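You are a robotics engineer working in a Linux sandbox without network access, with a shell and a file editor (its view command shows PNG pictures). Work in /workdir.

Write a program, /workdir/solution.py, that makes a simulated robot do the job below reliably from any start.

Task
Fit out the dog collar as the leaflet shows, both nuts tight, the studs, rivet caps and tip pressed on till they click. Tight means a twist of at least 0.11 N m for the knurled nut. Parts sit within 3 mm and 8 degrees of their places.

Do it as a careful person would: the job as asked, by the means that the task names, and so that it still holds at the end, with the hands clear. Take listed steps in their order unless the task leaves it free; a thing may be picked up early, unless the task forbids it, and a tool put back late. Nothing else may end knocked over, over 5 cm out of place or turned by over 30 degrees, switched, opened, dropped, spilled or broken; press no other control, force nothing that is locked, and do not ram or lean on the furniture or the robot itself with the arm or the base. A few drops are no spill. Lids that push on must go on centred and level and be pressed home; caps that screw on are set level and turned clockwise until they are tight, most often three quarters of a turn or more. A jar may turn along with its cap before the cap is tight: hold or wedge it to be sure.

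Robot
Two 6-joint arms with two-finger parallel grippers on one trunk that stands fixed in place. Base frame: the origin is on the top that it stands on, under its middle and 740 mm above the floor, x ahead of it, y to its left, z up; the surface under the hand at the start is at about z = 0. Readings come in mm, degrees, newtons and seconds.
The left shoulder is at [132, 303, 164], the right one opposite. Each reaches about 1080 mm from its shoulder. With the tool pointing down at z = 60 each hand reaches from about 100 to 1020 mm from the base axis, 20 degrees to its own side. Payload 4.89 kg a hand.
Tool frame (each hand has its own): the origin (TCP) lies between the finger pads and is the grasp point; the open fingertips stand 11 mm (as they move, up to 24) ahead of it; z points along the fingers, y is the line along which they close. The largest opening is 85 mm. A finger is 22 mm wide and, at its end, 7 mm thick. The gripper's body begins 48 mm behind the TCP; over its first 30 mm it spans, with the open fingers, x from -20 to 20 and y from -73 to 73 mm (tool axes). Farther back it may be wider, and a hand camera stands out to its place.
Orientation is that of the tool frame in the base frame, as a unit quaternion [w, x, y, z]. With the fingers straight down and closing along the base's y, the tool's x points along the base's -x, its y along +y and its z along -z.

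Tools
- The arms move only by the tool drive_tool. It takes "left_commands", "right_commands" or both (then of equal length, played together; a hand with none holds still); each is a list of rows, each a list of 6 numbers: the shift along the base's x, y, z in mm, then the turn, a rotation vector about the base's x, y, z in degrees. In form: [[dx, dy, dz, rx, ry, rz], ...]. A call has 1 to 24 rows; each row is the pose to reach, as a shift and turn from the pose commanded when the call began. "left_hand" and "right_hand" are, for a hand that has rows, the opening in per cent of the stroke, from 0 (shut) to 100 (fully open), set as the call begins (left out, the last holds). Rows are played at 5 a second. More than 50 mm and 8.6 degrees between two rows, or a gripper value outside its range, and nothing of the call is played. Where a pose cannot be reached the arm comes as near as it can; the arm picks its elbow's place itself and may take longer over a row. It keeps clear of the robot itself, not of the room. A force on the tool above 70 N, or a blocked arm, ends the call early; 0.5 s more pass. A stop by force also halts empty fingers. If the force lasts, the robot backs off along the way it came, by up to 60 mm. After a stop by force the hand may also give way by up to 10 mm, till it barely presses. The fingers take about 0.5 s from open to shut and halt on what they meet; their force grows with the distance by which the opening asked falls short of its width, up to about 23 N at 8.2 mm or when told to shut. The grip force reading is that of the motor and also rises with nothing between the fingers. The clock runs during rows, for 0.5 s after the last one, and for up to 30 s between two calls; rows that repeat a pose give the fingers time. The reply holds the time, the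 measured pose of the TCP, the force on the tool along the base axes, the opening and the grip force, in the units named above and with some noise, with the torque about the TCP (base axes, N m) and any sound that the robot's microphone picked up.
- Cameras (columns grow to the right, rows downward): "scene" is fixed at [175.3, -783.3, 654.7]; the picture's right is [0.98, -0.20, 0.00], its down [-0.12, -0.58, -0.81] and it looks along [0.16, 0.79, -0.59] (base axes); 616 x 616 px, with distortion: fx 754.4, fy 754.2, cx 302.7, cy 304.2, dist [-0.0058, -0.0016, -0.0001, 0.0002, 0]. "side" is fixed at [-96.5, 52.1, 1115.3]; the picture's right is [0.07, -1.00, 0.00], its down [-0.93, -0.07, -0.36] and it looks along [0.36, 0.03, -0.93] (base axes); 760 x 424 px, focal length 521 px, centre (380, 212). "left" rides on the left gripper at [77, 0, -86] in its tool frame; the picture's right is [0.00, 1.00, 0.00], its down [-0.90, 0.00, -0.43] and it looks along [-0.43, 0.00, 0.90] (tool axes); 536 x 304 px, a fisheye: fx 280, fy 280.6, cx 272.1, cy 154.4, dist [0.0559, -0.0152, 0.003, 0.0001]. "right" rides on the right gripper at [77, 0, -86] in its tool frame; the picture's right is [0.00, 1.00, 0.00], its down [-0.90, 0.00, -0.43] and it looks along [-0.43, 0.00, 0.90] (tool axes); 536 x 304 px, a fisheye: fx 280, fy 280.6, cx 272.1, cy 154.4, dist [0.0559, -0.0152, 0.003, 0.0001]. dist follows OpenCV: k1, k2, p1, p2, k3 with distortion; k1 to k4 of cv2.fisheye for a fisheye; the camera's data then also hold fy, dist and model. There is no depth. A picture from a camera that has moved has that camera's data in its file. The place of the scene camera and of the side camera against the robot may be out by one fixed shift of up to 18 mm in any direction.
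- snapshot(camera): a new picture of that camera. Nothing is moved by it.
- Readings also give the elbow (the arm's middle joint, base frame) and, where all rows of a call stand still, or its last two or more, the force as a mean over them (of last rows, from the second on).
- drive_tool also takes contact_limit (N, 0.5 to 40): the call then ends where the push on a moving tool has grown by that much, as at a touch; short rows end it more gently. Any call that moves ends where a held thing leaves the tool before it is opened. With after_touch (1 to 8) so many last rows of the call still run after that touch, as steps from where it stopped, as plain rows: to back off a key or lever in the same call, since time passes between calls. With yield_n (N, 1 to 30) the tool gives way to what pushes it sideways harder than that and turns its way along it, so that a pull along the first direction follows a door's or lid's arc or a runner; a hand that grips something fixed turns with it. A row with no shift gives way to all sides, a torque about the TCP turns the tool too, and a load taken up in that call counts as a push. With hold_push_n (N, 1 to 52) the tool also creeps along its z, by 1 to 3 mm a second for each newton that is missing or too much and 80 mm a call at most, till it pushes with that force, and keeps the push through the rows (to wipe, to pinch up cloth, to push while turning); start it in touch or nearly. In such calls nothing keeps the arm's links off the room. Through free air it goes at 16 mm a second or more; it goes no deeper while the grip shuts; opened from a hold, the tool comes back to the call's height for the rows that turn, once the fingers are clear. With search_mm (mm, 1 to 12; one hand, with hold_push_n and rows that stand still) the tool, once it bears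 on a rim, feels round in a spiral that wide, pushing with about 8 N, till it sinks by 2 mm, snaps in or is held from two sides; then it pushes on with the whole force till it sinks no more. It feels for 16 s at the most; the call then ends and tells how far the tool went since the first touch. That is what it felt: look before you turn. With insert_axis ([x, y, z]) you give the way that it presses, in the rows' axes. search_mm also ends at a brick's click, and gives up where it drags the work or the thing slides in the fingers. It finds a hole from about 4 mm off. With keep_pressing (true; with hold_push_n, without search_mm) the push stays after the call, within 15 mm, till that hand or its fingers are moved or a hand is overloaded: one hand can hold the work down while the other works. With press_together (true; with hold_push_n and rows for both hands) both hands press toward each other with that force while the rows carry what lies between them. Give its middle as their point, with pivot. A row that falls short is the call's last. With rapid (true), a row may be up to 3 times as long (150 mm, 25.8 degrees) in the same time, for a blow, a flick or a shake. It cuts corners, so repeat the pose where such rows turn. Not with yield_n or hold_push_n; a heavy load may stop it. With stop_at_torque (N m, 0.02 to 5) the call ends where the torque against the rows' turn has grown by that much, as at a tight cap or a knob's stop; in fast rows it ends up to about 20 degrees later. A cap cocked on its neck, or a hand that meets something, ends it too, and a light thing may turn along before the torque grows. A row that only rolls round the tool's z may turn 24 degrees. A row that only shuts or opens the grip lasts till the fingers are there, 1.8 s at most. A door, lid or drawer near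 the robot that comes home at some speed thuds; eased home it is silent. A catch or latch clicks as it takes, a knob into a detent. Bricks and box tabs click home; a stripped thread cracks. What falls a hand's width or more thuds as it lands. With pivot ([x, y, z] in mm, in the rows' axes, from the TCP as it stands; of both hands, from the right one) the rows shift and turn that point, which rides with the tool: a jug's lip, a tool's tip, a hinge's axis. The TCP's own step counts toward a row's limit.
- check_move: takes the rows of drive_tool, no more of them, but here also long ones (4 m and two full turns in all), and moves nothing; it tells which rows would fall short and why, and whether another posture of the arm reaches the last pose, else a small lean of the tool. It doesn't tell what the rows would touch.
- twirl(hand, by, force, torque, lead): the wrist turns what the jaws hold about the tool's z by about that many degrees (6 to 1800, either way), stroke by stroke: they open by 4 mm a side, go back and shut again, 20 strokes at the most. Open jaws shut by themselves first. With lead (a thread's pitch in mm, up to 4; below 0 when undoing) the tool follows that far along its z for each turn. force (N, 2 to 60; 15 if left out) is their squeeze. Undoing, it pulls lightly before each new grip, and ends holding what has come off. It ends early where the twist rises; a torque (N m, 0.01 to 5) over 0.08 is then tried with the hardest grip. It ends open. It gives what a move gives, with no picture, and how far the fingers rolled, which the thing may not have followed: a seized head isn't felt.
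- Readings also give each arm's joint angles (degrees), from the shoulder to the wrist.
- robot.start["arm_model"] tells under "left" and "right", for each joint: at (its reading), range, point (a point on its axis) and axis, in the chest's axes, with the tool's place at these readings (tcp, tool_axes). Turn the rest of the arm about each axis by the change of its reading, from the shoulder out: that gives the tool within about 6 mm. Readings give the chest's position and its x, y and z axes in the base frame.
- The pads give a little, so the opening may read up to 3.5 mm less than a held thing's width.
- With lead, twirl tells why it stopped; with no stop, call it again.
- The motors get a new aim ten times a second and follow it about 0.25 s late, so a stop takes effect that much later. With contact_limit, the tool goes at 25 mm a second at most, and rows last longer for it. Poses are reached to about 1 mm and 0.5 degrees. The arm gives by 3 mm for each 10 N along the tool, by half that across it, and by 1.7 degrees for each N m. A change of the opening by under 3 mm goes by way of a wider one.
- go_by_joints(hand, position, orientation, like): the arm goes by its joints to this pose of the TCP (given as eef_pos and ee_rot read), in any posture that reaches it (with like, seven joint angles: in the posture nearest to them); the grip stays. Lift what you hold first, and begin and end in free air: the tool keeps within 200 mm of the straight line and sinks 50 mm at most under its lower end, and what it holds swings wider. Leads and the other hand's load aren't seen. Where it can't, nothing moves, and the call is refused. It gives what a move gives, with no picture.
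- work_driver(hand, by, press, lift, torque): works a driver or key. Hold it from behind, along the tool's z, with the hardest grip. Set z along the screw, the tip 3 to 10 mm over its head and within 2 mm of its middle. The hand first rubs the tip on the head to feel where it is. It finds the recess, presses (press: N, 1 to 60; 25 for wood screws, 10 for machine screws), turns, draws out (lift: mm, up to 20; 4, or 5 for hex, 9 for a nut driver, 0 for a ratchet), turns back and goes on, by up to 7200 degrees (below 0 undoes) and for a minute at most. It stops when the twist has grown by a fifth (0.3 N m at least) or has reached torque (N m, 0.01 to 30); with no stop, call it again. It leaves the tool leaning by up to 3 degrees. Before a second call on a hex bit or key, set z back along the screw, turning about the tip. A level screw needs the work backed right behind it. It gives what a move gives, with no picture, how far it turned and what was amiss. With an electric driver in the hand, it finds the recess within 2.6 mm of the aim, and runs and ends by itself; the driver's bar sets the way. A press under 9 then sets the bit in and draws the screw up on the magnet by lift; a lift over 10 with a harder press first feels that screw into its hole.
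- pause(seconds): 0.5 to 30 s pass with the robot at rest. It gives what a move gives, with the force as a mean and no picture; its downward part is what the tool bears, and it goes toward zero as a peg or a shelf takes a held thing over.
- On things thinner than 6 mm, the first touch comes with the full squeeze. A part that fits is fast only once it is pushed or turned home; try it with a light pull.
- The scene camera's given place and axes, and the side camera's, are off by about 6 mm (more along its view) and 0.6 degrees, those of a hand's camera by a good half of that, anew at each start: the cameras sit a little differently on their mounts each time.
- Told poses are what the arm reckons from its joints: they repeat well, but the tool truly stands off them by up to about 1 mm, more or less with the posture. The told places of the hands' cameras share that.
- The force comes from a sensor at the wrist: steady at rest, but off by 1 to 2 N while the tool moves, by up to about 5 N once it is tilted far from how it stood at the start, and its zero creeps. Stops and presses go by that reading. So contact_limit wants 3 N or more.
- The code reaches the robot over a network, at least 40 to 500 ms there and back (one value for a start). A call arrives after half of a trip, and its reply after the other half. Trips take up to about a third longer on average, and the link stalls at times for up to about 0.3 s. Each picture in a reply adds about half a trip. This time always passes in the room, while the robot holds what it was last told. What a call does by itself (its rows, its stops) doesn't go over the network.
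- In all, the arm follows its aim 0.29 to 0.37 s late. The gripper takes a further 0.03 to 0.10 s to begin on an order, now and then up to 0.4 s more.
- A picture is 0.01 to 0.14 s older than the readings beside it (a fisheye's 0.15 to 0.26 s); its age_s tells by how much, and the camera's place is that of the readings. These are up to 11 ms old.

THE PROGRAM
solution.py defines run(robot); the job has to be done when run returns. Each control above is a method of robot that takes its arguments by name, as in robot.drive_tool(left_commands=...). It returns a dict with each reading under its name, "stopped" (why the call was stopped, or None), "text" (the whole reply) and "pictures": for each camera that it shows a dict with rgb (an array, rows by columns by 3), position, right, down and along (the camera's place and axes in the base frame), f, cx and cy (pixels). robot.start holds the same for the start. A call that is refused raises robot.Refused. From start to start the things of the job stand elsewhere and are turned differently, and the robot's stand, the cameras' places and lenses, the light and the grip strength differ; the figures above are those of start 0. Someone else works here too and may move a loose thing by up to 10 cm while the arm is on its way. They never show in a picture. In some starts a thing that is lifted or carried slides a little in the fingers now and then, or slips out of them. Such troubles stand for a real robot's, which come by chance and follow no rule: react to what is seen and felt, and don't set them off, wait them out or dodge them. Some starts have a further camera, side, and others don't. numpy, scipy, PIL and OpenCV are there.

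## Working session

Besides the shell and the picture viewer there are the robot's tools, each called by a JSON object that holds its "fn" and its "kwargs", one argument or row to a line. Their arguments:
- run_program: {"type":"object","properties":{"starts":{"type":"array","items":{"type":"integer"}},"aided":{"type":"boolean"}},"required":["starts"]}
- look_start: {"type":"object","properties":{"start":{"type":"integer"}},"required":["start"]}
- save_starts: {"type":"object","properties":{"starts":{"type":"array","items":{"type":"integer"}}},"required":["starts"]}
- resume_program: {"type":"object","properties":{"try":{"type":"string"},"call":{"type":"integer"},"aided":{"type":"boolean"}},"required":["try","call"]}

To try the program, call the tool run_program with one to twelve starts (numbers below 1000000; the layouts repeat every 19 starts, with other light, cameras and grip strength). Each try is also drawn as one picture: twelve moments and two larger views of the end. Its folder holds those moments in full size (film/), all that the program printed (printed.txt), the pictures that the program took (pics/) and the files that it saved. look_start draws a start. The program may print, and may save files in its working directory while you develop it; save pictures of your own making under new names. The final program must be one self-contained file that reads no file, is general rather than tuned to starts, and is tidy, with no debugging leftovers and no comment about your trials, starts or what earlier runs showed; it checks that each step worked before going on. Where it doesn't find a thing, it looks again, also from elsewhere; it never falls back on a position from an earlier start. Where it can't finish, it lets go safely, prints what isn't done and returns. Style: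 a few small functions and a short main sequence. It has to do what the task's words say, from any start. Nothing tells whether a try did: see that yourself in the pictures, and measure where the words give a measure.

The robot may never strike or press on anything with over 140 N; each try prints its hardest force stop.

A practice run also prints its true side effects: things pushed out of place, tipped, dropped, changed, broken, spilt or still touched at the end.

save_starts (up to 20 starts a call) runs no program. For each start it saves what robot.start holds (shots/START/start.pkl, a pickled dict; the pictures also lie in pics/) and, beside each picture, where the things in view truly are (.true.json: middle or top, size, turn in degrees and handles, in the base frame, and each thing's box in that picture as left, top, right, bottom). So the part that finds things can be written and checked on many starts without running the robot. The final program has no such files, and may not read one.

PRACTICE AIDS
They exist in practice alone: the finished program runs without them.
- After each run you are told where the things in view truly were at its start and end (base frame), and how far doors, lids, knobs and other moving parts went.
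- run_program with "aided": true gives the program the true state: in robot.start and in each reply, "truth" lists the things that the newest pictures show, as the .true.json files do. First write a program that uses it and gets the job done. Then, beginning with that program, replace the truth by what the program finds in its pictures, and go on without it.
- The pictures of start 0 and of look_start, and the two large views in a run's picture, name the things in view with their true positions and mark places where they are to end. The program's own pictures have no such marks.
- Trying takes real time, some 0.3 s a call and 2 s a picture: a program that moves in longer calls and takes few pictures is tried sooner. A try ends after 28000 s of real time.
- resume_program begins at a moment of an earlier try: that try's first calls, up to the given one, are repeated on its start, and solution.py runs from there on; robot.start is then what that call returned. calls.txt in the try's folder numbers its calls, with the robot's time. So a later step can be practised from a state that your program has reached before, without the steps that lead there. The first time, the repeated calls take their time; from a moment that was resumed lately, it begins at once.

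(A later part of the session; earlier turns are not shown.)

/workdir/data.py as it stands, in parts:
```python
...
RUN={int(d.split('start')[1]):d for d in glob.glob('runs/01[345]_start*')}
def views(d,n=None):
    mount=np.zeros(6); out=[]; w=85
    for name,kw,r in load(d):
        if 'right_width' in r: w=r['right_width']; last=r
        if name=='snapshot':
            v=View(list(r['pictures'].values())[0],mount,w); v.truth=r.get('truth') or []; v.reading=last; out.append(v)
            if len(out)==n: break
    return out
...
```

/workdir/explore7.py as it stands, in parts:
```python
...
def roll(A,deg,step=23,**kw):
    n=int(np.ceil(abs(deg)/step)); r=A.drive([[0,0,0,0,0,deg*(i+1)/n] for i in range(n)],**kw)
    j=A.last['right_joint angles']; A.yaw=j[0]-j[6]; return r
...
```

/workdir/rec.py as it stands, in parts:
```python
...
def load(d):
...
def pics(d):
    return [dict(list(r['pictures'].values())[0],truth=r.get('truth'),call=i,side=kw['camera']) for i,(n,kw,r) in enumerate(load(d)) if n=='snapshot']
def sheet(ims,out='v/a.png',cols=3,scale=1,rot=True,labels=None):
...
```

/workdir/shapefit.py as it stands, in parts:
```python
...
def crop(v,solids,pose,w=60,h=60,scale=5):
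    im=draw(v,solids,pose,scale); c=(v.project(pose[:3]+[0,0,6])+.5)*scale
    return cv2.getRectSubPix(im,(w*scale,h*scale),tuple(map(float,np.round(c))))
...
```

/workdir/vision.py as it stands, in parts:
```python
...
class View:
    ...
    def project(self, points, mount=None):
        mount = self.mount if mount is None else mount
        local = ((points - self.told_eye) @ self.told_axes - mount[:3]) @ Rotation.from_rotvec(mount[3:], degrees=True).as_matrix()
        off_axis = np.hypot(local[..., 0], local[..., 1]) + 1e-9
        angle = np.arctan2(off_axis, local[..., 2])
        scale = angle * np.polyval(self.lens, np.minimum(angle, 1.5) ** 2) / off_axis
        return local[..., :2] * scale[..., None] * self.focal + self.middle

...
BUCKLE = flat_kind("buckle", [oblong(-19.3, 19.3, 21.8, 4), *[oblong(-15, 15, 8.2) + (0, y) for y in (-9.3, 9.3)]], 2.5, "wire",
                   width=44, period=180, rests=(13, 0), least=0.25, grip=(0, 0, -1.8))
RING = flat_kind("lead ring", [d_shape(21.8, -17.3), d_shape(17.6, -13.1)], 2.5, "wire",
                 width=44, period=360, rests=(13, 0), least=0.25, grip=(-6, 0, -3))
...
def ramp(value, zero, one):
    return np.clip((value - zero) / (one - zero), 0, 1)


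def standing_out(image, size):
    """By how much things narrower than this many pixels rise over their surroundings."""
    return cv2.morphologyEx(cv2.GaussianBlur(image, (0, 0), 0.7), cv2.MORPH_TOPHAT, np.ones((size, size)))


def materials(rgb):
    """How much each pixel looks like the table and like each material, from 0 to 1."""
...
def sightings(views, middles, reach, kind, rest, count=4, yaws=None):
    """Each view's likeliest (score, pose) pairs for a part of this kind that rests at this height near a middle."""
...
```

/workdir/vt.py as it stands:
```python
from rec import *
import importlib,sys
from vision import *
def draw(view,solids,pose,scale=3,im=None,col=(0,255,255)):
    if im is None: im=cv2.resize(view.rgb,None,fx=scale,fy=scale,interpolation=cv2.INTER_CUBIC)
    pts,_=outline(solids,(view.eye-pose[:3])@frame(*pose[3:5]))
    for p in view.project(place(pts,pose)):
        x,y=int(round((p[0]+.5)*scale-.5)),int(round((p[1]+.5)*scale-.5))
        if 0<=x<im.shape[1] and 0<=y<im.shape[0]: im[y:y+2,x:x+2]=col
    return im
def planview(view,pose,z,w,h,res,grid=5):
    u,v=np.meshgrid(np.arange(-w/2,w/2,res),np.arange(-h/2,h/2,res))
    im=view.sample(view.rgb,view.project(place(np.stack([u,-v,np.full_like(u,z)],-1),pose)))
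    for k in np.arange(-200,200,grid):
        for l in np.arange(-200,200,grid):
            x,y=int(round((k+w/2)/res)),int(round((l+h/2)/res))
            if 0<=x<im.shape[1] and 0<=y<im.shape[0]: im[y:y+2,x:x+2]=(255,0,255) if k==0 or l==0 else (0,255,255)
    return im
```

```bash
cd /workdir && for s in 111 112; do echo "== $s"; grep -vE "^  #" runs/019_start$s/log.txt | cut -c1-220 | head -60; done
```

```text
== 111
CALIB [395.07, -50.1, 0.0, -90.13, 0.0] 0.77 [0.14, 2.14, -6.31, -0.06, 0.04, -0.13]
LEAD name plate 0.92 [242.73, 80.3, 13.0, 88.4, 0.0] TRUE name plate [242.0, 80.0, 15.0] yaw -90.0 tilt 0 [13.0, 16.0]
LEAD rivet cap 0.87 [473.66, 80.07, 0.0, 0.0, 0.0] TRUE rivet cap [474.0, 80.0, 5.0] yaw 35.0 tilt 0 [0.0, 10.0]
LEAD knurled nut 0.87 [479.67, 5.99, 0.0, 0.0, 0.0] TRUE knurled nut [480.0, 6.0, 5.0] yaw -31.0 tilt 0 [0.0, 11.0]
LEAD knurled nut 0.86 [490.33, -125.02, 0.0, 0.0, 0.0] TRUE knurled nut [492.0, -124.0, 5.0] yaw 74.0 tilt 0 [0.0, 11.0]
LEAD teal stud 0.82 [134.56, -126.68, 0.0, 0.0, 0.0] TRUE stone stud [134.0, -127.0, 7.0] yaw 136.0 tilt 0 [0.0, 13.0]
LEAD strap tip 0.77 [321.25, -391.15, 4.0, 74.06, 11.0] TRUE strap tip [322.0, -388.0, 5.0] yaw 73.0 tilt 11 [-4.0, 14.0]
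LEAD cover tab 0.68 [297.99, 80.24, 13.0, 89.57, 0.0] TRUE cover tab [298.0, 80.0, 16.0] yaw -90.0 tilt 0 [13.0, 18.0]
LEAD teal stud 0.65 [480.85, -195.16, 0.0, 0.0, 0.0] TRUE stone stud [480.0, -196.0, 7.0] yaw 125.0 tilt 0 [0.0, 13.0]
LEAD cone stud 0.65 [520.7, 78.74, 0.0, 0.0, 0.0] TRUE cone stud [521.0, 80.0, 9.0] yaw 67.0 tilt 0 [0.0, 18.0]
LEAD red stud 0.63 [238.96, -86.48, 0.0, 0.0, 0.0] TRUE stone stud [237.0, -86.0, 7.0] yaw 47.0 tilt 0 [0.0, 13.0]
LEAD red stud 0.6 [179.34, -106.11, 0.0, 0.0, 0.0] TRUE stone stud [177.0, -106.0, 7.0] yaw 161.0 tilt 0 [0.0, 13.0]
LEAD cone stud 0.28 [286.09, 558.89, 0.0, 0.0, 0.0] TRUE none
LEAD rivet cap 0.52 [114.57, 64.99, 0.0, 0.0, 0.0] TRUE rivet cap [114.0, 66.0, 5.0] yaw -3.0 tilt 0 [0.0, 10.0]
LEAD cone stud 0.43 [254.56, -257.79, 0.0, 0.0, 0.0] TRUE cone stud [253.0, -257.0, 9.0] yaw 55.0 tilt 0 [0.0, 18.0]
LEAD cone stud 0.34 [8.11, -42.33, 0.0, 0.0, 0.0] TRUE none
LEAD lead ring 0.33 [271.31, 154.29, 13.0, 269.22, 0.0] TRUE lead ring [270.0, 158.0, 16.0] yaw -90.0 tilt 0 [13.0, 18.0]
LEAD cone stud 0.3 [7.57, 42.3, 0.0, 0.0, 0.0] TRUE none
LEAD cone stud 0.29 [95.33, -478.39, 0.0, 0.0, 0.0] TRUE none
LEAD cone stud 0.28 [94.1, -464.43, 0.0, 0.0, 0.0] TRUE none
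LEAD cone stud 0.27 [11.45, -466.87, 0.0, 0.0, 0.0] TRUE none
LEAD cone stud 0.24 [-22.82, 14.34, 0.0, 0.0, 0.0] TRUE none
LEAD cone stud 0.24 [-24.71, -61.78, 0.0, 0.0, 0.0] TRUE none
LEAD cone stud 0.23 [538.96, -101.92, 0.0, 0.0, 0.0] TRUE none
LEAD cone stud 0.21 [12.97, 373.39, 0.0, 0.0, 0.0] TRUE none
LEAD cone stud 0.21 [-22.28, -9.51, 0.0, 0.0, 0.0] TRUE none
===== buckle -239
PLAN [269.84, 218.33, 22.21, 88.96, 0.0] 44 0 cost 1.78
LOCATE buckle 0.65 0.56 [271.33, 226.0, 0.0, 89.72, 0.0] TRUE buckle [270.0, 222.0, 16.0] yaw -90.0 tilt 0 [13.0, 18.0]
PLAN [271.31, 226.45, 22.21, 88.52, 0.0] 44 0 cost 1.77
LOCATE buckle 0.66 0.3 [270.26, 229.48, 0.0, 90.72, 0.0] TRUE buckle [270.0, 222.0, 16.0] yaw -90.0 tilt 0 [13.0, 18.0]
PICK FAILED the fingers met something
MISHAP no buckle could be taken up
===== buckle -239
MISHAP no buckle could be taken up
===== buckle -239
MISHAP no buckle could be taken up
===== buckle -239
MISHAP no buckle could be taken up
===== buckle -239
PLAN [270.71, 217.6, 22.21, 88.95, 0.0] 44 0 cost 1.78
LOCATE buckle 0.66 0.59 [271.02, 227.99, 0.0, 89.68, 0.0] TRUE buckle [270.0, 222.0, 16.0] yaw -90.0 tilt 0 [13.0, 18.0]
PLAN [270.71, 227.22, 22.21, 88.74, 0.0] 44 0 cost 1.77
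LOCATE buckle 0.68 0.41 [270.05, 229.32, 0.0, 90.69, 0.0] TRUE buckle [270.0, 222.0, 16.0] yaw -90.0 tilt 0 [13.0, 18.0]
PICK FAILED the fingers met something
MISHAP no buckle could be taken up
===== buckle -239
MISHAP no buckle could be taken up
== 112
CALIB [402.91, -58.66, 0.0, -89.99, 0.0] 0.71 [-7.75, 7.56, 9.84, 0.06, 0.47, 0.32]
LEAD knurled nut 0.92 [479.22, 175.25, 0.0, 0.0, 0.0] TRUE knurled nut [472.0, 184.0, 5.0] yaw -136.0 tilt 0 [0.0, 11.0]
LEAD rivet cap 0.9 [471.08, 37.14, 0.0, 0.0, 0.0] TRUE rivet cap [463.0, 46.0, 5.0] yaw 88.0 tilt 0 [0.0, 10.0]
LEAD name plate 0.9 [254.34, 49.25, 13.0, 88.8, 0.0] TRUE name plate [247.0, 60.0, 15.0] yaw -90.0 tilt 0 [13.0, 16.0]
LEAD cover tab 0.87 [310.8, 51.41, 13.0, 89.35, 0.0] TRUE cover tab [303.0, 60.0, 16.0] yaw -90.0 tilt 0 [13.0, 18.0]
LEAD teal stud 0.85 [315.03, -45.08, 0.0, 0.0, 0.0] TRUE stone stud [307.0, -36.0, 7.0] yaw -134.0 tilt 0 [0.0, 13.0]
LEAD strap tip 0.84 [300.9, -94.37, 4.0, 349.06, 11.0] TRUE strap tip [296.0, -87.0, 5.0] yaw -16.0 tilt 11 [-4.0, 14.0]
LEAD teal stud 0.82 [489.64, 104.42, 0.0, 0.0, 0.0] TRUE stone stud [481.0, 112.0, 7.0] yaw 105.0 tilt 0 [0.0, 13.0]
LEAD red stud 0.78 [304.61, -271.46, 0.0, 0.0, 0.0] TRUE stone stud [297.0, -263.0, 7.0] yaw -57.0 tilt 0 [0.0, 13.0]
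LEAD knurled nut 0.73 [512.66, 229.85, 0.0, 0.0, 0.0] TRUE knurled nut [506.0, 239.0, 5.0] yaw 171.0 tilt 0 [0.0, 11.0]
LEAD rivet cap 0.72 [280.2, -177.78, 0.0, 0.0, 0.0] TRUE rivet cap [273.0, -172.0, 5.0] yaw -168.0 tilt 0 [0.0, 10.0]
LEAD red stud 0.72 [143.58, -62.84, 0.0, 0.0, 0.0] TRUE stone stud [134.0, -57.0, 7.0] yaw -48.0 tilt 0 [0.0, 13.0]
LEAD cone stud 0.22 [292.87, 550.18, 0.0, 0.0, 0.0] TRUE none
LEAD lead ring 0.44 [282.91, 129.14, 13.0, 270.44, 0.0] TRUE lead ring [275.0, 138.0, 16.0] yaw -90.0 tilt 0 [13.0, 18.0]
LEAD cone stud 0.41 [161.84, 81.04, 0.0, 0.0, 0.0] TRUE cone stud [152.0, 86.0, 9.0] yaw -153.0 tilt 0 [0.0, 18.0]
LEAD cone stud 0.29 [231.31, -217.9, 0.0, 0.0, 0.0] TRUE cone stud [221.0, -206.0, 9.0] yaw -42.0 tilt 0 [0.0, 18.0]
LEAD cone stud 0.29 [105.38, -472.63, 0.0, 0.0, 0.0] TRUE none
LEAD cone stud 0.28 [19.31, -47.19, 0.0, 0.0, 0.0] TRUE none
LEAD buckle 0.28 [283.19, 192.45, 13.0, 89.37, 0.0] TRUE buckle [275.0, 202.0, 16.0] yaw -90.0 tilt 0 [13.0, 18.0]
LEAD cone stud 0.26 [15.57, 32.41, 0.0, 0.0, 0.0] TRUE none
LEAD cone stud 0.26 [102.71, -486.79, 0.0, 0.0, 0.0] TRUE none
LEAD cone stud 0.26 [-9.91, 6.59, 0.0, 0.0, 0.0] TRUE none
LEAD cone stud 0.25 [-10.15, -20.2, 0.0, 0.0, 0.0] TRUE none
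LEAD cone stud 0.22 [103.88, -380.4, 0.0, 0.0, 0.0] TRUE none
===== buckle -239
PLAN [283.19, 192.45, 33.11, 89.37, 0.0] 44 0 cost 1.79
LOCATE buckle 0.45 0.47 [282.37, 207.51, 13.0, 90.27, 0.0] TRUE buckle [275.0, 202.0, 16.0] yaw -90.0 tilt 0 [13.0, 18.0]
PLAN [282.51, 206.19, 33.11, 89.53, 0.0] 44 0 cost 1.79
LOCATE buckle 0.89 0.61 [282.81, 209.34, 13.0, 90.62, 0.0] TRUE buckle [275.0, 202.0, 16.0] yaw -90.0 tilt 0 [13.0, 18.0]
PICK FAILED the buckle was missed
PLAN [256.11, 195.3, 22.21, 84.93, 0.0] 44 0 cost 1.7
LOCATE buckle 0.49 0.57 [260.04, 209.74, 0.0, 87.29, 0.0] TRUE buckle [251.0, 203.0, 8.0] yaw -92.0 tilt 180 [5.0, 10.0]
PLAN [260.27, 209.18, 22.21, 86.9, 0.0] 44 0 cost 1.74
LOCATE buckle 0.89 0.43 [259.59, 215.25, 0.0, 87.28, 0.0] TRUE buckle [251.0, 203.0, 8.0] yaw -92.0 tilt 180 [5.0, 10.0]
PICK FAILED the fingers met something
PLAN [278.88, 190.29, 33.11, 88.07, 0.0] 44 0 cost 1.76
LOCATE buckle 0.28 0.52 [278.49, 204.68, 13.0, 87.56, 0.0] TRUE none
PLAN [279.57, 204.01, 33.11, 85.87, 0.0] 44 0 cost 1.72
LOCATE buckle 0.28 0.39 [278.78, 205.98, 13.0, 87.12, 0.0] TRUE none
PICK FAILED the buckle was missed
PLAN [252.9, 194.91, 22.21, -88.67, 0.0] 44 0 cost 1.77
LOCATE buckle 0.81 0.55 [238.04, 192.52, 0.0, 87.64, 0.0] TRUE buckle [247.0, 203.0, 8.0] yaw -91.0 tilt 180 [5.0, 10.0]
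PLAN [238.29, 192.82, 22.21, 87.11, 0.0] 44 0 cost 1.74
PICK FAILED no buckle is there
MISHAP no buckle could be taken up
===== buckle -239
PLAN [253.95, 194.81, 22.21, -88.76, 0.0] 44 0 cost 1.78
LOCATE buckle 0.7 0.55 [239.33, 192.42, 0.0, 91.91, 0.0] TRUE buckle [247.0, 203.0, 8.0] yaw -91.0 tilt 180 [5.0, 10.0]
PLAN [239.4, 192.73, 22.21, -89.64, 0.0] 44 0 cost 1.79
LOCATE buckle 0.9 0.49 [238.49, 190.39, 0.0, 88.42, 0.0] TRUE buckle [247.0, 203.0, 8.0] yaw -91.0 tilt 180 [5.0, 10.0]
PICK FAILED the fingers met something
PLAN [253.46, 194.5, 22.21, -88.67, 0.0] 44 0 cost 1.77
LOCATE buckle 0.72 0.51 [238.21, 192.12, 0.0, 92.13, 0.0] TRUE buckle [247.0, 203.0, 8.0] yaw -91.0 tilt 180 [5.0, 10.0]
PLAN [238.89, 192.41, 22.21, -89.52, 0.0] 44 0 cost 1.79
LOCATE buckle 0.9 0.49 [237.84, 190.64, 0.0, 89.21, 0.0] TRUE buckle [247.0, 203.0, 8.0] yaw -91.0 tilt 180 [5.0, 10.0]
PICK FAILED the fingers met something
MISHAP no buckle could be taken up
===== buckle -239
PLAN [254.32, 194.56, 22.21, -88.75, 0.0] 44 0 cost 1.77
LOCATE buckle 0.62 0.45 [239.51, 191.35, 0.0, 89.16, 0.0] TRUE buckle [247.0, 203.0, 8.0] yaw -91.0 tilt 180 [5.0, 10.0]
```

```bash
cd /workdir && echo "== 105"; grep -vE "^  #|^LEAD" runs/019_start105/log.txt | cut -c1-260 | head -50; echo "== 108"; grep -E "^LEAD teal|^CALIB" runs/019_start108/log.txt;  grep -vE "^  #|^LEAD" runs/019_start108/log.txt | cut -c1-220 | tail -32
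```

```text
== 105
CALIB [394.85, -49.63, 0.0, -90.02, 0.0] 0.81 [-1.51, 6.05, -5.23, 0.02, -0.07, 0.02]
===== buckle -239
PLAN [244.43, 197.53, 33.11, -74.77, 0.0] 44 0 cost 1.5
LOCATE buckle 0.94 0.57 [244.28, 196.73, 13.0, 103.67, 0.0] TRUE buckle [244.0, 197.0, 16.0] yaw -77.0 tilt 0 [13.0, 18.0]
PLAN [244.07, 197.17, 33.11, -76.88, 0.0] 44 0 cost 1.54
LOCATE buckle 0.92 0.74 [243.84, 197.91, 13.0, 103.19, 0.0] TRUE buckle [244.0, 197.0, 16.0] yaw -77.0 tilt 0 [13.0, 18.0]
HELD buckle fit 0.71 [-0.9, -0.28, 0.0] 0.86 [0.71, 0.55, 0.66, 0.39] [394.93, 188.32, 41.64, -90.02, 0.0] TRUE buckle [395.0, 190.0, 45.0] yaw 90.0 tilt 0 [42.0, 47.0]
STRAP 0.62 [0.2, -0.61, 0.48, 0.02, 0.02]
LOWERED 4 [0.09, 0.36, 0.24, 0.02, -0.08] False
STRAP 0.78 [-0.16, -0.67, 0.44, -0.02, 0.02]
SEATED buckle 0.83 [0.08, 0.68, 0.02] 0.58 [-0.04, 0.04, 0.12] [394.93, 189.37, 17.0, -90.02, 0.0] TRUE buckle [395.0, 189.0, 20.0] yaw 90.0 tilt 0 [17.0, 22.0]
===== lead ring -129
PLAN [257.08, 141.71, 31.91, -79.02, 0.0] 44 0 cost 1.58
LOCATE lead ring 0.93 0.57 [258.95, 134.6, 13.0, 283.49, 0.0] TRUE lead ring [258.0, 135.0, 16.0] yaw -77.0 tilt 0 [13.0, 18.0]
PLAN [257.1, 140.54, 31.91, -75.71, 0.0] 44 0 cost 1.51
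LOCATE lead ring 0.9 0.69 [258.59, 134.94, 13.0, 282.8, 0.0] TRUE lead ring [258.0, 135.0, 16.0] yaw -77.0 tilt 0 [13.0, 18.0]
HELD lead ring fit 0.74 [-1.92, 0.07, 0.0] -1.32 [0.6, 0.52, 0.74, 0.32] [394.82, 81.59, 41.0, -90.02, 0.0] TRUE lead ring [395.0, 79.0, 44.0] yaw -90.0 tilt 1 [42.0, 47.0]
MISHAP the lead ring has slid in the fingers
===== lead ring -129
ROOM 46.39 46.0
PLAN [314.0, 266.0, 22.21, 0.0, 0.0] 44 0 cost 0.0
LOCATE lead ring 0.9 0.56 [319.27, 266.64, 0.0, 0.12, 0.0] TRUE lead ring [320.0, 267.0, 3.0] yaw 0.0 tilt 0 [0.0, 5.0]
PLAN [314.37, 266.37, 22.21, 0.0, 0.0] 44 0 cost 0.0
LOCATE lead ring 0.9 0.74 [320.96, 266.75, 0.0, 357.73, 0.0] TRUE lead ring [320.0, 267.0, 3.0] yaw 0.0 tilt 0 [0.0, 5.0]
HELD lead ring fit 0.58 [0.0, -0.17, -0.0] -0.77 [0.58, 0.46, 0.54, 0.35] [394.75, 81.37, 41.28, -90.02, 0.0] TRUE lead ring [395.0, 79.0, 45.0] yaw -90.0 tilt 0 [42.0, 47.0]
STRAP 0.69 [-0.77, 0.47, 0.02, -0.11, -0.01]
LOWERED 4 [-0.17, 0.03, 2.7, -0.14, -0.16] False
STRAP 0.76 [-0.32, 0.35, 0.05, -0.07, -0.0]
SEATED lead ring 0.82 [-0.42, -0.35, -1.93] 0.67 [0.01, -1.32, 0.52] [394.89, 79.37, 17.0, -90.02, 0.0] TRUE lead ring [394.0, 79.0, 20.0] yaw -90.0 tilt 0 [17.0, 22.0]
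===== cover tab -183
PLAN [302.77, 65.28, 35.4, -76.82, 0.0] 31 0 cost 1.54
LOCATE cover tab 0.89 0.89 [302.59, 66.0, 13.0, 102.96, 0.0] TRUE cover tab [303.0, 65.0, 16.0] yaw -77.0 tilt 0 [13.0, 18.0]
PLAN [302.59, 66.0, 35.4, -77.04, 0.0] 31 0 cost 1.54
LOCATE cover tab 0.84 0.88 [302.81, 65.61, 13.0, 103.0, 0.0] TRUE cover tab [303.0, 65.0, 16.0] yaw -77.0 tilt 0 [13.0, 18.0]
HELD cover tab fit 0.8 [-2.31, 0.06, 0.0] 0.14 [0.79, 0.47, 0.8, 0.44] [394.69, 132.18, 41.54, -90.02, 0.0] TRUE cover tab [395.0, 134.0, 44.0] yaw 90.0 tilt 1 [42.0, 47.0]
MISHAP the cover tab has slid in the fingers
===== cover tab -183
ROOM 59.15 59.06
PLAN [170.0, 36.0, 23.7, 0.0, 0.0] 31 0 cost 0.0
LOCATE cover tab 0.92 0.91 [170.0, 36.64, 0.0, -0.27, 0.0] TRUE cover tab [170.0, 37.0, 3.0] yaw 0.0 tilt 0 [0.0, 5.0]
PLAN [170.0, 36.64, 23.7, -0.27, 0.0] 31 0 cost 0.01
LOCATE cover tab 0.89 0.89 [170.02, 36.91, 0.0, -0.25, 0.0] TRUE cover tab [170.0, 37.0, 3.0] yaw 0.0 tilt 0 [0.0, 5.0]
HELD cover tab fit 0.8 [-2.63, -0.14, -0.0] -0.79 [0.44, 0.43, 0.8, 0.41] [395.17, 135.35, 41.05, -90.02, 0.0] TRUE cover tab [395.0, 133.0, 45.0] yaw -90.0 tilt 0 [42.0, 47.0]
MISHAP the cover tab has slid in the fingers
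===== cover tab -183
ROOM 59.15 59.06
PLAN [170.0, 36.0, 23.7, 0.0, 0.0] 31 0 cost 0.0
LOCATE cover tab 0.92 0.92 [170.0, 35.93, 0.0, -0.33, 0.0] TRUE cover tab [170.0, 36.0, 3.0] yaw 0.0 tilt 0 [0.0, 5.0]
PLAN [170.0, 35.93, 23.7, -0.33, 0.0] 31 0 cost 0.01
LOCATE cover tab 0.89 0.9 [170.08, 36.11, 0.0, -0.3, 0.0] TRUE cover tab [170.0, 36.0, 3.0] yaw 0.0 tilt 0 [0.0, 5.0]
== 108
CALIB [294.64, 50.49, 0.0, -89.94, 0.0] 0.81 [0.44, -0.4, 0.22, -0.59, 0.12, 0.2]
LEAD teal stud 0.9 [82.81, -19.54, 0.0, 0.0, 0.0] TRUE stone stud [83.0, -19.0, 7.0] yaw 144.0 tilt 0 [0.0, 13.0]
LEAD teal stud 0.86 [165.87, 29.11, 0.0, 0.0, 0.0] TRUE stone stud [166.0, 29.0, 7.0] yaw 41.0 tilt 0 [0.0, 13.0]
===== teal stud 155
PLAN [82.95, -19.12, 26.19, 15.0, 0.0] 14.6 0 cost 0.3
PICK FAILED no teal stud is there
PLAN [82.72, -19.53, 26.19, 15.0, 0.0] 14.6 0 cost 0.3
PICK FAILED no teal stud is there
PLAN [83.46, -19.19, 26.19, 15.0, 0.0] 14.6 0 cost 0.3
PICK FAILED no teal stud is there
MISHAP no teal stud could be taken up
===== teal stud 155
PLAN [82.79, -18.77, 26.19, 15.0, 0.0] 14.6 0 cost 0.3
PICK FAILED no teal stud is there
PLAN [82.78, -19.38, 26.19, 15.0, 0.0] 14.6 0 cost 0.3
PICK FAILED no teal stud is there
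PLAN [82.7, -19.67, 26.19, 15.0, 0.0] 14.6 0 cost 0.3
PICK FAILED no teal stud is there
MISHAP no teal stud could be taken up
===== teal stud 155
PLAN [82.51, -18.96, 26.19, 15.0, 0.0] 14.6 0 cost 0.3
PICK FAILED no teal stud is there
PLAN [82.3, -19.07, 26.19, 15.0, 0.0] 14.6 0 cost 0.3
PICK FAILED no teal stud is there
PLAN [83.27, -19.05, 26.19, 15.0, 0.0] 14.6 0 cost 0.3
PICK FAILED no teal stud is there
MISHAP no teal stud could be taken up
===== teal stud 155
PLAN [82.47, -19.85, 26.19, 15.0, 0.0] 14.6 0 cost 0.3
PICK FAILED no teal stud is there
PLAN [82.78, -20.08, 26.19, 15.0, 0.0] 14.6 0 cost 0.3
PICK FAILED no teal stud is there
PLAN [82.94, -19.42, 26.19, 15.0, 0.0] 14.6 0 cost 0.3
PICK FAILED no teal stud is there
MISHAP no teal stud could be taken up
```

```bash
cd /workdir && for s in 101 102 103 104 105 106 107 108 109 110 111 112; do echo -n "$s "; grep -E "^CALIB" runs/019_start$s/log.txt; done; grep -hE "^WRING" runs/019_start*/log.txt | cut -c1-110 | awk '{print $2,$3,$10}' | tr '\n' ';'
```

```text
101 CALIB [394.45, -250.35, 0.0, -90.06, 0.0] 0.77 [2.16, 1.59, -1.06, -0.14, -0.05, 0.15]
102 CALIB [396.3, -149.88, 0.0, -90.01, 0.0] 0.77 [-1.07, -2.44, 2.99, -0.22, -0.05, 0.01]
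103 CALIB [295.55, 49.95, 0.0, -90.0, 0.0] 0.82 [-0.95, 0.48, 2.56, -0.34, 0.18, -0.26]
104 CALIB [394.55, 50.33, 0.0, -90.02, 0.0] 0.79 [1.9, -2.85, -1.67, -0.34, 0.61, 0.29]
105 CALIB [394.85, -49.63, 0.0, -90.02, 0.0] 0.81 [-1.51, 6.05, -5.23, 0.02, -0.07, 0.02]
106 CALIB [394.92, -0.58, 0.0, -90.06, 0.0] 0.76 [3.51, 0.52, 2.61, -0.16, 0.23, -0.07]
107 CALIB [394.86, -0.27, 0.0, -90.02, 0.0] 0.8 [1.22, -0.92, -6.93, -0.31, 0.04, -0.4]
108 CALIB [294.64, 50.49, 0.0, -89.94, 0.0] 0.81 [0.44, -0.4, 0.22, -0.59, 0.12, 0.2]
109 CALIB [345.27, -0.52, 0.0, -90.02, 0.0] 0.81 [2.03, -2.63, -5.16, -0.26, -0.03, -0.13]
110 CALIB [395.79, -149.36, 0.0, -89.87, 0.0] 0.75 [2.0, 0.99, -6.19, 0.11, 0.24, -0.67]
111 CALIB [395.07, -50.1, 0.0, -90.13, 0.0] 0.77 [0.14, 2.14, -6.31, -0.06, 0.04, -0.13]
112 CALIB [402.91, -58.66, 0.0, -89.99, 0.0] 0.71 [-7.75, 7.56, 9.84, 0.06, 0.47, 0.32]
True -5.67 yaw;True -0.18 yaw;True -0.69 yaw;True -0.69 yaw;True -8.85 yaw;True -0.39 yaw;True -1.05 yaw;True -0.69 yaw;True -1.41 yaw;True -6.8 yaw;True -12.64 yaw;True -1.77 yaw;True -4.29 yaw;True -3.67 yaw;True -16.85 yaw;True -0.18 yaw;True -0.9 yaw;True -1.16 yaw;True -6.8 yaw;True -14.75 yaw;True 0.08 yaw;True -3.41 yaw;True -1.41 yaw;True -1.77 yaw;True -0.03 yaw;True -0.65 yaw;True -2.8 yaw;True -10.95 yaw;True -2.39 yaw;True -3.52 yaw;True -24.22 yaw;True -0.65 yaw;True -3.67 yaw;True -1.05 yaw;
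```

```bash
cd /workdir && cat rec.py data.py && cat > t_cam.py <<'E'
import rec, numpy as np, glob
from scipy.spatial.transform import Rotation
for d in sorted(glob.glob('runs/019_start*')):
    R = rec.load(d)
    out=[]
    for name,kw,r in R[:60]:
        if name=='snapshot':
            p=r['pictures']['right']
            A=Rotation.from_quat(np.roll(r['right_ee_rot'],-1)).as_matrix()
            C=np.c_[p['right'],p['down'],p['along']]
            out.append(np.r_[(np.array(p['position'])-r['right_eef_pos'])@A, Rotation.from_matrix(A.T@C@Rotation.from_euler("YZ", [-25.5, 90], degrees=True).as_matrix().T).as_rotvec(degrees=True)])
    out=np.array(out); print(d[-3:], out.mean(0).round(2), out.std(0).round(2))
E
python3 t_cam.py; grep -n -A8 "===== teal stud 155" runs/019_start108/log.txt | head -14 | cut -c1-200
```

```text
import pickle,cv2,numpy as np,glob
def load(d):
    if '/' not in str(d): d=sorted(glob.glob(f'runs/*_start{d}'))[-1]
    out=[]; f=open(d+'/rec.pkl','rb')
    while True:
        try: n,kw,r=pickle.load(f)
        except (EOFError,pickle.UnpicklingError): break
        for p in r['pictures'].values(): p['rgb']=cv2.imdecode(p['rgb'],1)
        out.append((n,kw,r))
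    return out
def pics(d):
    return [dict(list(r['pictures'].values())[0],truth=r.get('truth'),call=i,side=kw['camera']) for i,(n,kw,r) in enumerate(load(d)) if n=='snapshot']
def sheet(ims,out='v/a.png',cols=3,scale=1,rot=True,labels=None):
    ims=[cv2.resize(np.ascontiguousarray(i[::-1,::-1] if rot else i),None,fx=scale,fy=scale,interpolation=cv2.INTER_CUBIC) for i in ims]
    h=max(i.shape[0] for i in ims); w=max(i.shape[1] for i in ims)
    W=np.zeros((h*((len(ims)+cols-1)//cols),w*cols,3),np.uint8)
    for k,i in enumerate(ims):
        if i.ndim==2: i=np.dstack([i]*3)
        cv2.putText(i,str(labels[k] if labels else k),(3,12),0,.45,(255,255,0)); W[k//cols*h:k//cols*h+i.shape[0],k%cols*w:k%cols*w+i.shape[1]]=i
    cv2.imwrite(out,W[...,::-1])
from vt import *
import time,re,os
np.set_printoptions(precision=2,suppress=True,linewidth=170)
RUN={int(d.split('start')[1]):d for d in glob.glob('runs/01[345]_start*')}
def views(d,n=None):
    mount=np.zeros(6); out=[]; w=85
    for name,kw,r in load(d):
        if 'right_width' in r: w=r['right_width']; last=r
        if name=='snapshot':
            v=View(list(r['pictures'].values())[0],mount,w); v.truth=r.get('truth') or []; v.reading=last; out.append(v)
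            if len(out)==n: break
    return out
def strap_truth(V):
    t=[t for v in V for t in v.truth if t['name']=='collar strap'][0]; return np.array([t['centre'][0],t['centre'][1]+2,0,t['yaw'],0.])
536:===== teal stud 155
537-  #462 858.9 15 r [320.0, -109.9, 250.3] 5 F [-0.6, 0.5, -3.2] Mz 0.05 w 84.7 0.0 
538-  #463 picture 69
539-  #464 861.5 1 r [320.0, -109.8, 250.3] 5 F [-0.7, -0.1, -3.1] Mz 0.0 w 23.5 0.1 
540-PLAN [83.27, -19.35, 26.19, 15.0, 0.0] 14.6 0 cost 0.3
541-  #468 866.8 13 r [82.9, -19.8, 121.6] 15 F [-0.1, -0.1, -0.9] Mz 0.0 w 23.5 0.1 
542-  #469 picture 70
543-PICK FAILED no teal stud is there
544-  #470 871.4 14 r [320.1, 99.4, 250.1] 8 F [-0.6, 0.2, -1.8] Mz 0.05 w 85.3 0.1 
--
571:===== teal stud 155
572-  #498 927.4 13 r [319.7, -110.0, 250.5] 5 F [0.0, 0.1, -2.7] Mz 0.02 w 85.3 0.0 
573-  #499 picture 81
574-  #500 930.2 1 r [319.7, -110.0, 250.4] 5 F [-0.1, 0.1, -2.4] Mz 0.03 w 24.1 0.1 Traceback (most recent call last):
  File "/workdir/t_cam.py", line 9, in <module>
    A=Rotation.from_quat(np.roll(r['right_ee_rot'],-1)).as_matrix()
                                 ~^^^^^^^^^^^^^^^^
KeyError: 'right_ee_rot'
```

```bash
cd /workdir && cat > t_cam.py <<'E'
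import rec, numpy as np, glob
from scipy.spatial.transform import Rotation
for d in sorted(glob.glob('runs/019_start*')):
    R = rec.load(d)
    out=[]
    for name,kw,r in R[:60]:
        if 'right_ee_rot' in r: last=r
        if name=='snapshot':
            p=r['pictures']['right']; r=last
            A=Rotation.from_quat(np.roll(r['right_ee_rot'],-1)).as_matrix()
            C=np.c_[p['right'],p['down'],p['along']]
            out.append(np.r_[(np.array(p['position'])-r['right_eef_pos'])@A, Rotation.from_matrix(A.T@C@Rotation.from_euler("YZ", [-25.5, 90], degrees=True).as_matrix().T).as_rotvec(degrees=True)])
    out=np.array(out); print(d[-3:], out.mean(0).round(2), out.std(0).round(2))
print([ (n,list(r.keys())) for n,kw,r in R if n=='snapshot'][0])
P=rec.pics('runs/019_start108')
rec.sheet([P[i]['rgb'] for i in (69,70)],cols=2,scale=1.4)
E
python3 t_cam.py
```

```text
101 [ 7.683e+01 -1.200e-01 -8.540e+01 -2.000e-02  5.000e-02 -4.000e-02] [0.3  0.29 0.11 0.07 0.06 0.04]
102 [ 7.648e+01 -1.900e-01 -8.553e+01  0.000e+00  1.000e-02  2.000e-02] [0.34 0.27 0.28 0.06 0.05 0.05]
103 [ 7.634e+01 -4.000e-02 -8.542e+01 -2.000e-02  6.000e-02  3.000e-02] [0.46 0.37 0.28 0.05 0.06 0.04]
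104 [ 7.687e+01  4.000e-02 -8.513e+01 -0.000e+00  5.000e-02 -4.000e-02] [0.36 0.39 0.19 0.04 0.07 0.04]
105 [ 7.816e+01  3.100e-01 -8.478e+01  0.000e+00  3.000e-02 -0.000e+00] [0.41 0.2  0.22 0.04 0.07 0.03]
106 [ 7.685e+01  1.000e-02 -8.532e+01 -2.000e-02  2.000e-02  8.000e-02] [0.23 0.29 0.17 0.06 0.06 0.04]
107 [ 7.672e+01 -2.100e-01 -8.546e+01 -5.000e-02  3.000e-02  3.000e-02] [0.39 0.27 0.23 0.06 0.1  0.04]
108 [ 7.684e+01  1.800e-01 -8.531e+01  0.000e+00  0.000e+00  1.000e-02] [0.34 0.31 0.18 0.05 0.06 0.05]
109 [ 7.685e+01 -7.000e-02 -8.544e+01  4.000e-02  5.000e-02 -6.000e-02] [0.41 0.28 0.18 0.05 0.07 0.05]
110 [ 7.639e+01  1.600e-01 -8.531e+01 -1.000e-02  4.000e-02  7.000e-02] [0.56 0.33 0.27 0.07 0.05 0.04]
111 [ 7.640e+01  3.800e-01 -8.535e+01  1.000e-02  0.000e+00 -7.000e-02] [0.39 0.22 0.32 0.08 0.06 0.06]
112 [ 7.692e+01 -1.700e-01 -8.504e+01  0.000e+00 -7.000e-02 -2.000e-02] [0.41 0.35 0.18 0.04 0.05 0.04]
('snapshot', ['stopped', 'text', 'taken', 'truth', 'pictures'])
```

View /workdir/v/a.png

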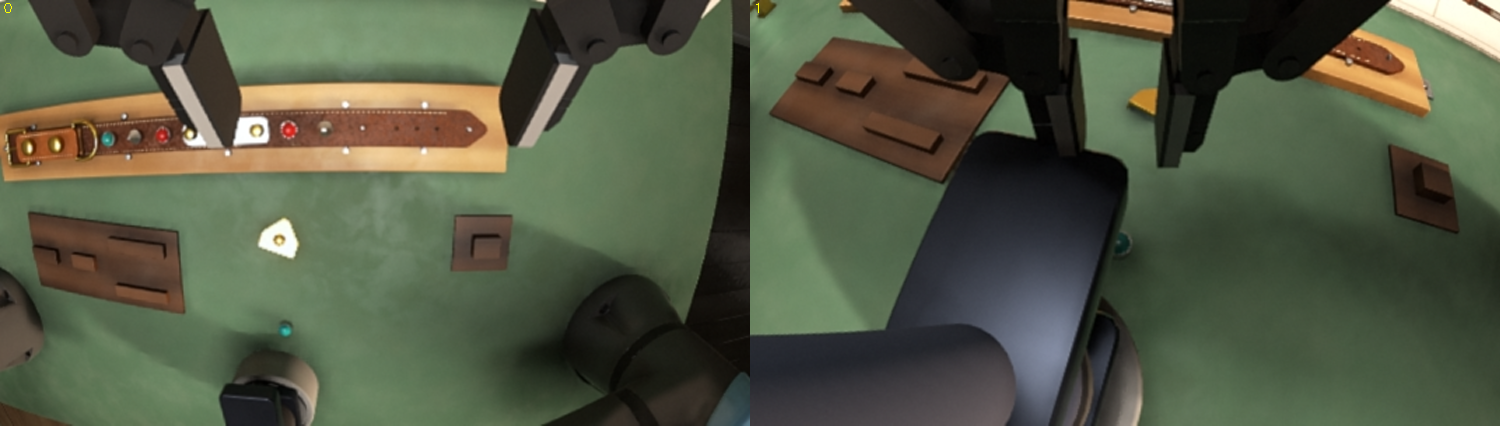

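```bash
cd /workdir && cat vt.py | head -40; cat > t_w.py <<'E'
from data import *
ims=[];lab=[]
for s in (111,112,105,101):
    V=views(f'runs/019_start{s}',10)
    t=[t for v in V for t in v.truth if t['name']=='buckle'][0]; c=np.array(t['centre'],float)
    for i,v in enumerate(V):
        p=v.project(c); 
        if 40<p[0]<496 and 30<p[1]<274 and v.free[int(p[1]),int(p[0])]:
            x,y=np.int32(p); crop=lambda im: cv2.getRectSubPix(im,(100,70),(float(x),float(y)))
            sc=sightings([v],[c],10,BUCKLE,13,1)[0][0]
            ims+= [crop(v.rgb), crop(np.uint8(255*v.materials['wire']))]; lab+=[f'{s}/{i} {sc:.2f}','']
sheet(ims,cols=6,scale=2.5,labels=lab)
E
python3 t_w.py
```

```text
from rec import *
import importlib,sys
from vision import *
def draw(view,solids,pose,scale=3,im=None,col=(0,255,255)):
    if im is None: im=cv2.resize(view.rgb,None,fx=scale,fy=scale,interpolation=cv2.INTER_CUBIC)
    pts,_=outline(solids,(view.eye-pose[:3])@frame(*pose[3:5]))
    for p in view.project(place(pts,pose)):
        x,y=int(round((p[0]+.5)*scale-.5)),int(round((p[1]+.5)*scale-.5))
        if 0<=x<im.shape[1] and 0<=y<im.shape[0]: im[y:y+2,x:x+2]=col
    return im
def planview(view,pose,z,w,h,res,grid=5):
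    u,v=np.meshgrid(np.arange(-w/2,w/2,res),np.arange(-h/2,h/2,res))
    im=view.sample(view.rgb,view.project(place(np.stack([u,-v,np.full_like(u,z)],-1),pose)))
    for k in np.arange(-200,200,grid):
        for l in np.arange(-200,200,grid):
            x,y=int(round((k+w/2)/res)),int(round((l+h/2)/res))
            if 0<=x<im.shape[1] and 0<=y<im.shape[0]: im[y:y+2,x:x+2]=(255,0,255) if k==0 or l==0 else (0,255,255)
    return im
```

View /workdir/v/a.png

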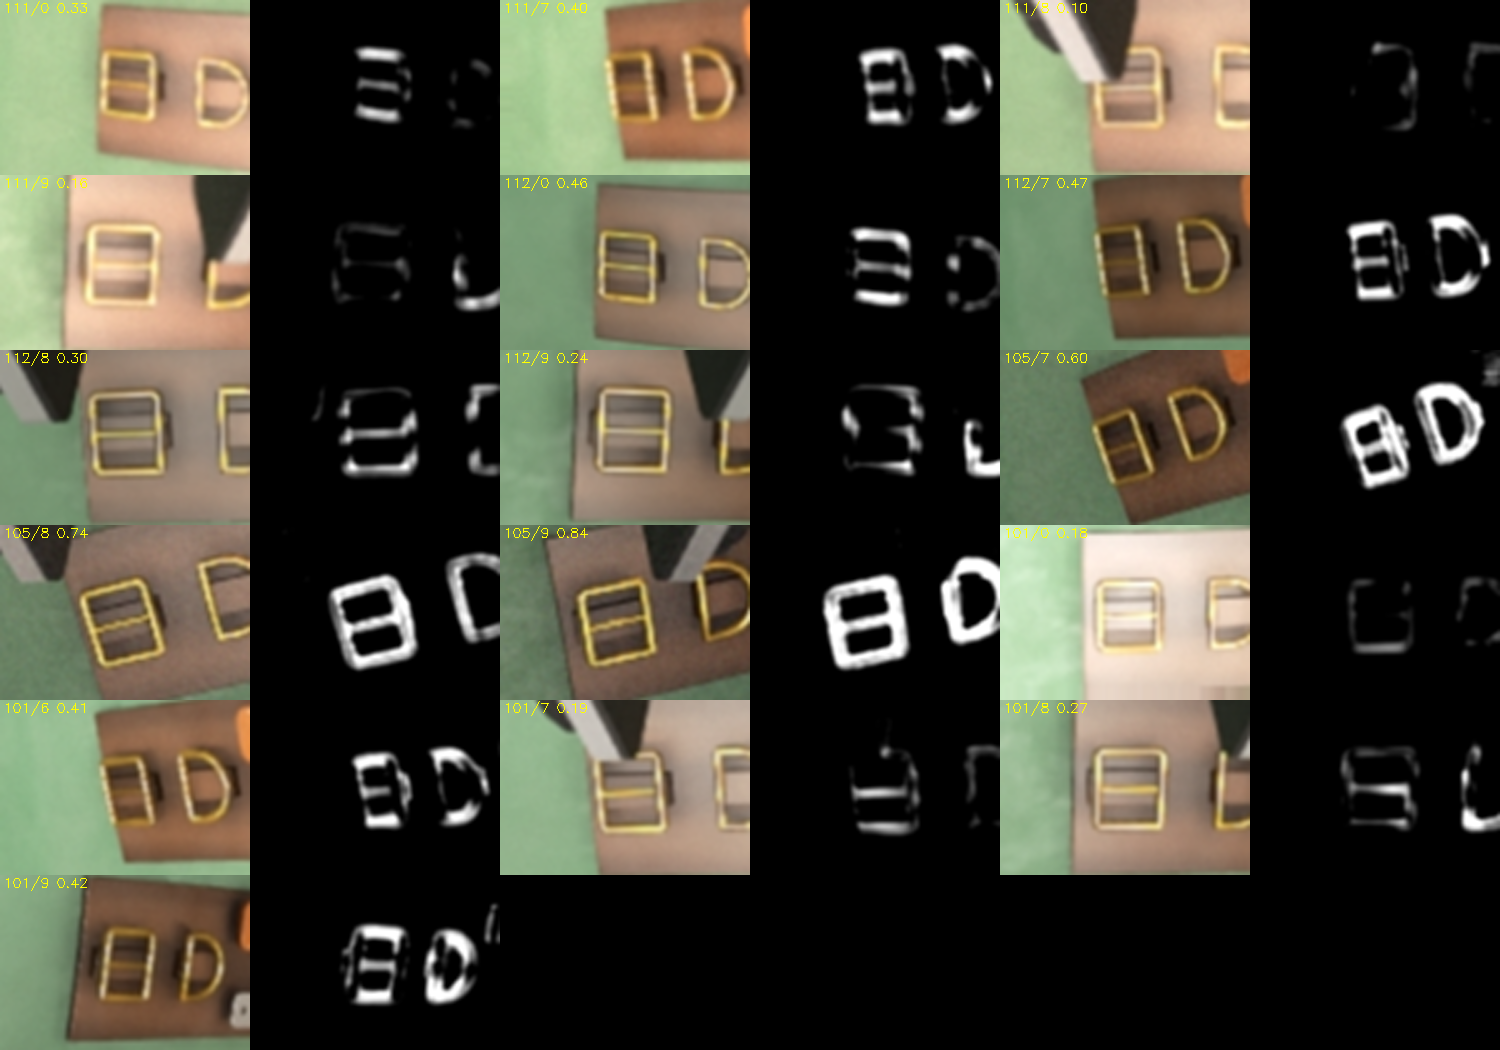

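```bash
cd /workdir && cat t_id.py; cat > t_wire.py <<'E'
from data import *
import vision, pickle, sys
from multiprocessing import Pool
def variants(rgb):
    light = np.log(cv2.GaussianBlur(rgb.astype(np.float32), (0, 0), 0.6) + 4)
    cool = light[..., 2] - light[..., 1]; warm=light[...,0]-light[...,1]
    g=light[...,1]
    a=standing_out(-cool,15)
    return dict(old=ramp(a,.1,.4), soft=ramp(a,.03,.2), both=ramp(standing_out(g-cool,15),.1,.4), both2=ramp(standing_out(g-2*cool,15),.15,.5), both3=ramp(standing_out(g-2*cool,11),.1,.35))
def one(d):
    V=views(d,10)[1:]
    out={}
    T={t['name']:np.array(t['centre'],float) for v in V for t in v.truth if t['name'] in('buckle','lead ring')}
    W=[variants(v.rgb) for v in V]
    for key in W[0]:
        for v,w in zip(V,W): v.materials['wire']=w[key]
        for kind in (BUCKLE,RING):
            f=sightings(V[4:],[v.focus for v in V[4:]],270,kind,13)
            near=lambda p,c: np.hypot(*(p[:2]-c[:2]))<14
            out[key,kind.name]=(max([s for s,p in f if near(p,T[kind.name])],default=0), max([s for s,p in f if not any(near(p,c) for c in T.values())],default=0))
    return out
if __name__=='__main__':
    D=sorted(glob.glob('runs/019_start*'))+[RUN[k] for k in sorted(RUN)][:12]
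    R=Pool(2).map(one,D)
    for k in R[0]:
        a=np.array([r[k] for r in R]); print(k,'true',np.sort(a[:,0])[:6],'false',np.sort(a[:,1])[-4:],'margin',np.sort(a[:,0]-a[:,1])[:4])
E
time python3 t_wire.py
```

```text
from data import *
exec(open('solution.py').read().split('import pickle as _pk')[0])
M=pickle.load(open('mounts.pkl','rb'))
TN={'red stud':'stone stud','teal stud':'stone stud'}
for s in map(int,sys.argv[1:]):
    V=views(RUN[s],10); V[0].mount[:]=M[s][0]; T={(t['name'],*t['centre']):t for v in V[1:] for t in v.truth}.values()
    b=Bench(None); b.strap=M[s][1]; t0=time.time()
    note_leads(b,identify(V[1:],[v.focus for v in V[1:]],270,PARTS)); o=[]; hit=set()
    for l in b.leads:
        t=min(T,key=lambda t:apart(t['centre'],l.pose))
        if apart(t['centre'],l.pose)<8 and t['name']==TN.get(l.kind.name,l.kind.name): hit.add(id(t)); o+=[f'low {l.kind.name[:4]} {l.score:.2f}'] if l.score<l.kind.least+.1 else []
        elif l.score>=sorted([m.score for m in b.leads if m.kind is l.kind])[::-1][:1 if l.kind.period else 2][-1]: o.append(f'FALSE {l.kind.name[:4]} {l.score:.2f} {l.pose[:2].round()}')
    print(s,len(b.leads),o,'MISSED',[(t['name'],t['centre']) for t in T if id(t) not in hit and t['name'] in [TN.get(k.name,k.name) for k in PARTS]],f'{time.time()-t0:.0f}s',flush=True)
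('old', 'buckle') true [0.16 0.27 0.27 0.28 0.3  0.34] false [0.31 0.32 0.33 0.35] margin [0.06 0.07 0.09 0.09]
('old', 'lead ring') true [0.3  0.32 0.32 0.32 0.34 0.4 ] false [0.31 0.32 0.33 0.34] margin [0.02 0.05 0.08 0.11]
('soft', 'buckle') true [0.4  0.52 0.54 0.56 0.57 0.58] false [0.35 0.35 0.37 0.37] margin [0.22 0.24 0.25 0.26]
('soft', 'lead ring') true [0.47 0.53 0.54 0.6  0.61 0.64] false [0.41 0.42 0.42 0.43] margin [0.1  0.23 0.25 0.26]
('both', 'buckle') true [0.44 0.45 0.45 0.47 0.5  0.55] false [0.35 0.35 0.36 0.37] margin [0.14 0.18 0.2  0.21]
('both', 'lead ring') true [0.42 0.55 0.56 0.61 0.61 0.63] false [0.35 0.37 0.37 0.39] margin [0.19 0.25 0.25 0.26]
('both2', 'buckle') true [0.47 0.49 0.51 0.54 0.59 0.6 ] false [0.36 0.36 0.36 0.38] margin [0.18 0.23 0.25 0.25]
('both2', 'lead ring') true [0.5  0.63 0.64 0.65 0.67 0.67] false [0.38 0.38 0.39 0.41] margin [0.26 0.29 0.31 0.32]
('both3', 'buckle') true [0.55 0.57 0.6  0.6  0.6  0.71] false [0.36 0.36 0.36 0.38] margin [0.23 0.3  0.3  0.3 ]
('both3', 'lead ring') true [0.61 0.68 0.69 0.7  0.73 0.74] false [0.33 0.34 0.38 0.38] margin [0.35 0.37 0.39 0.42]
real	2m29.395s
user	4m47.401s
sys	0m7.472s
```

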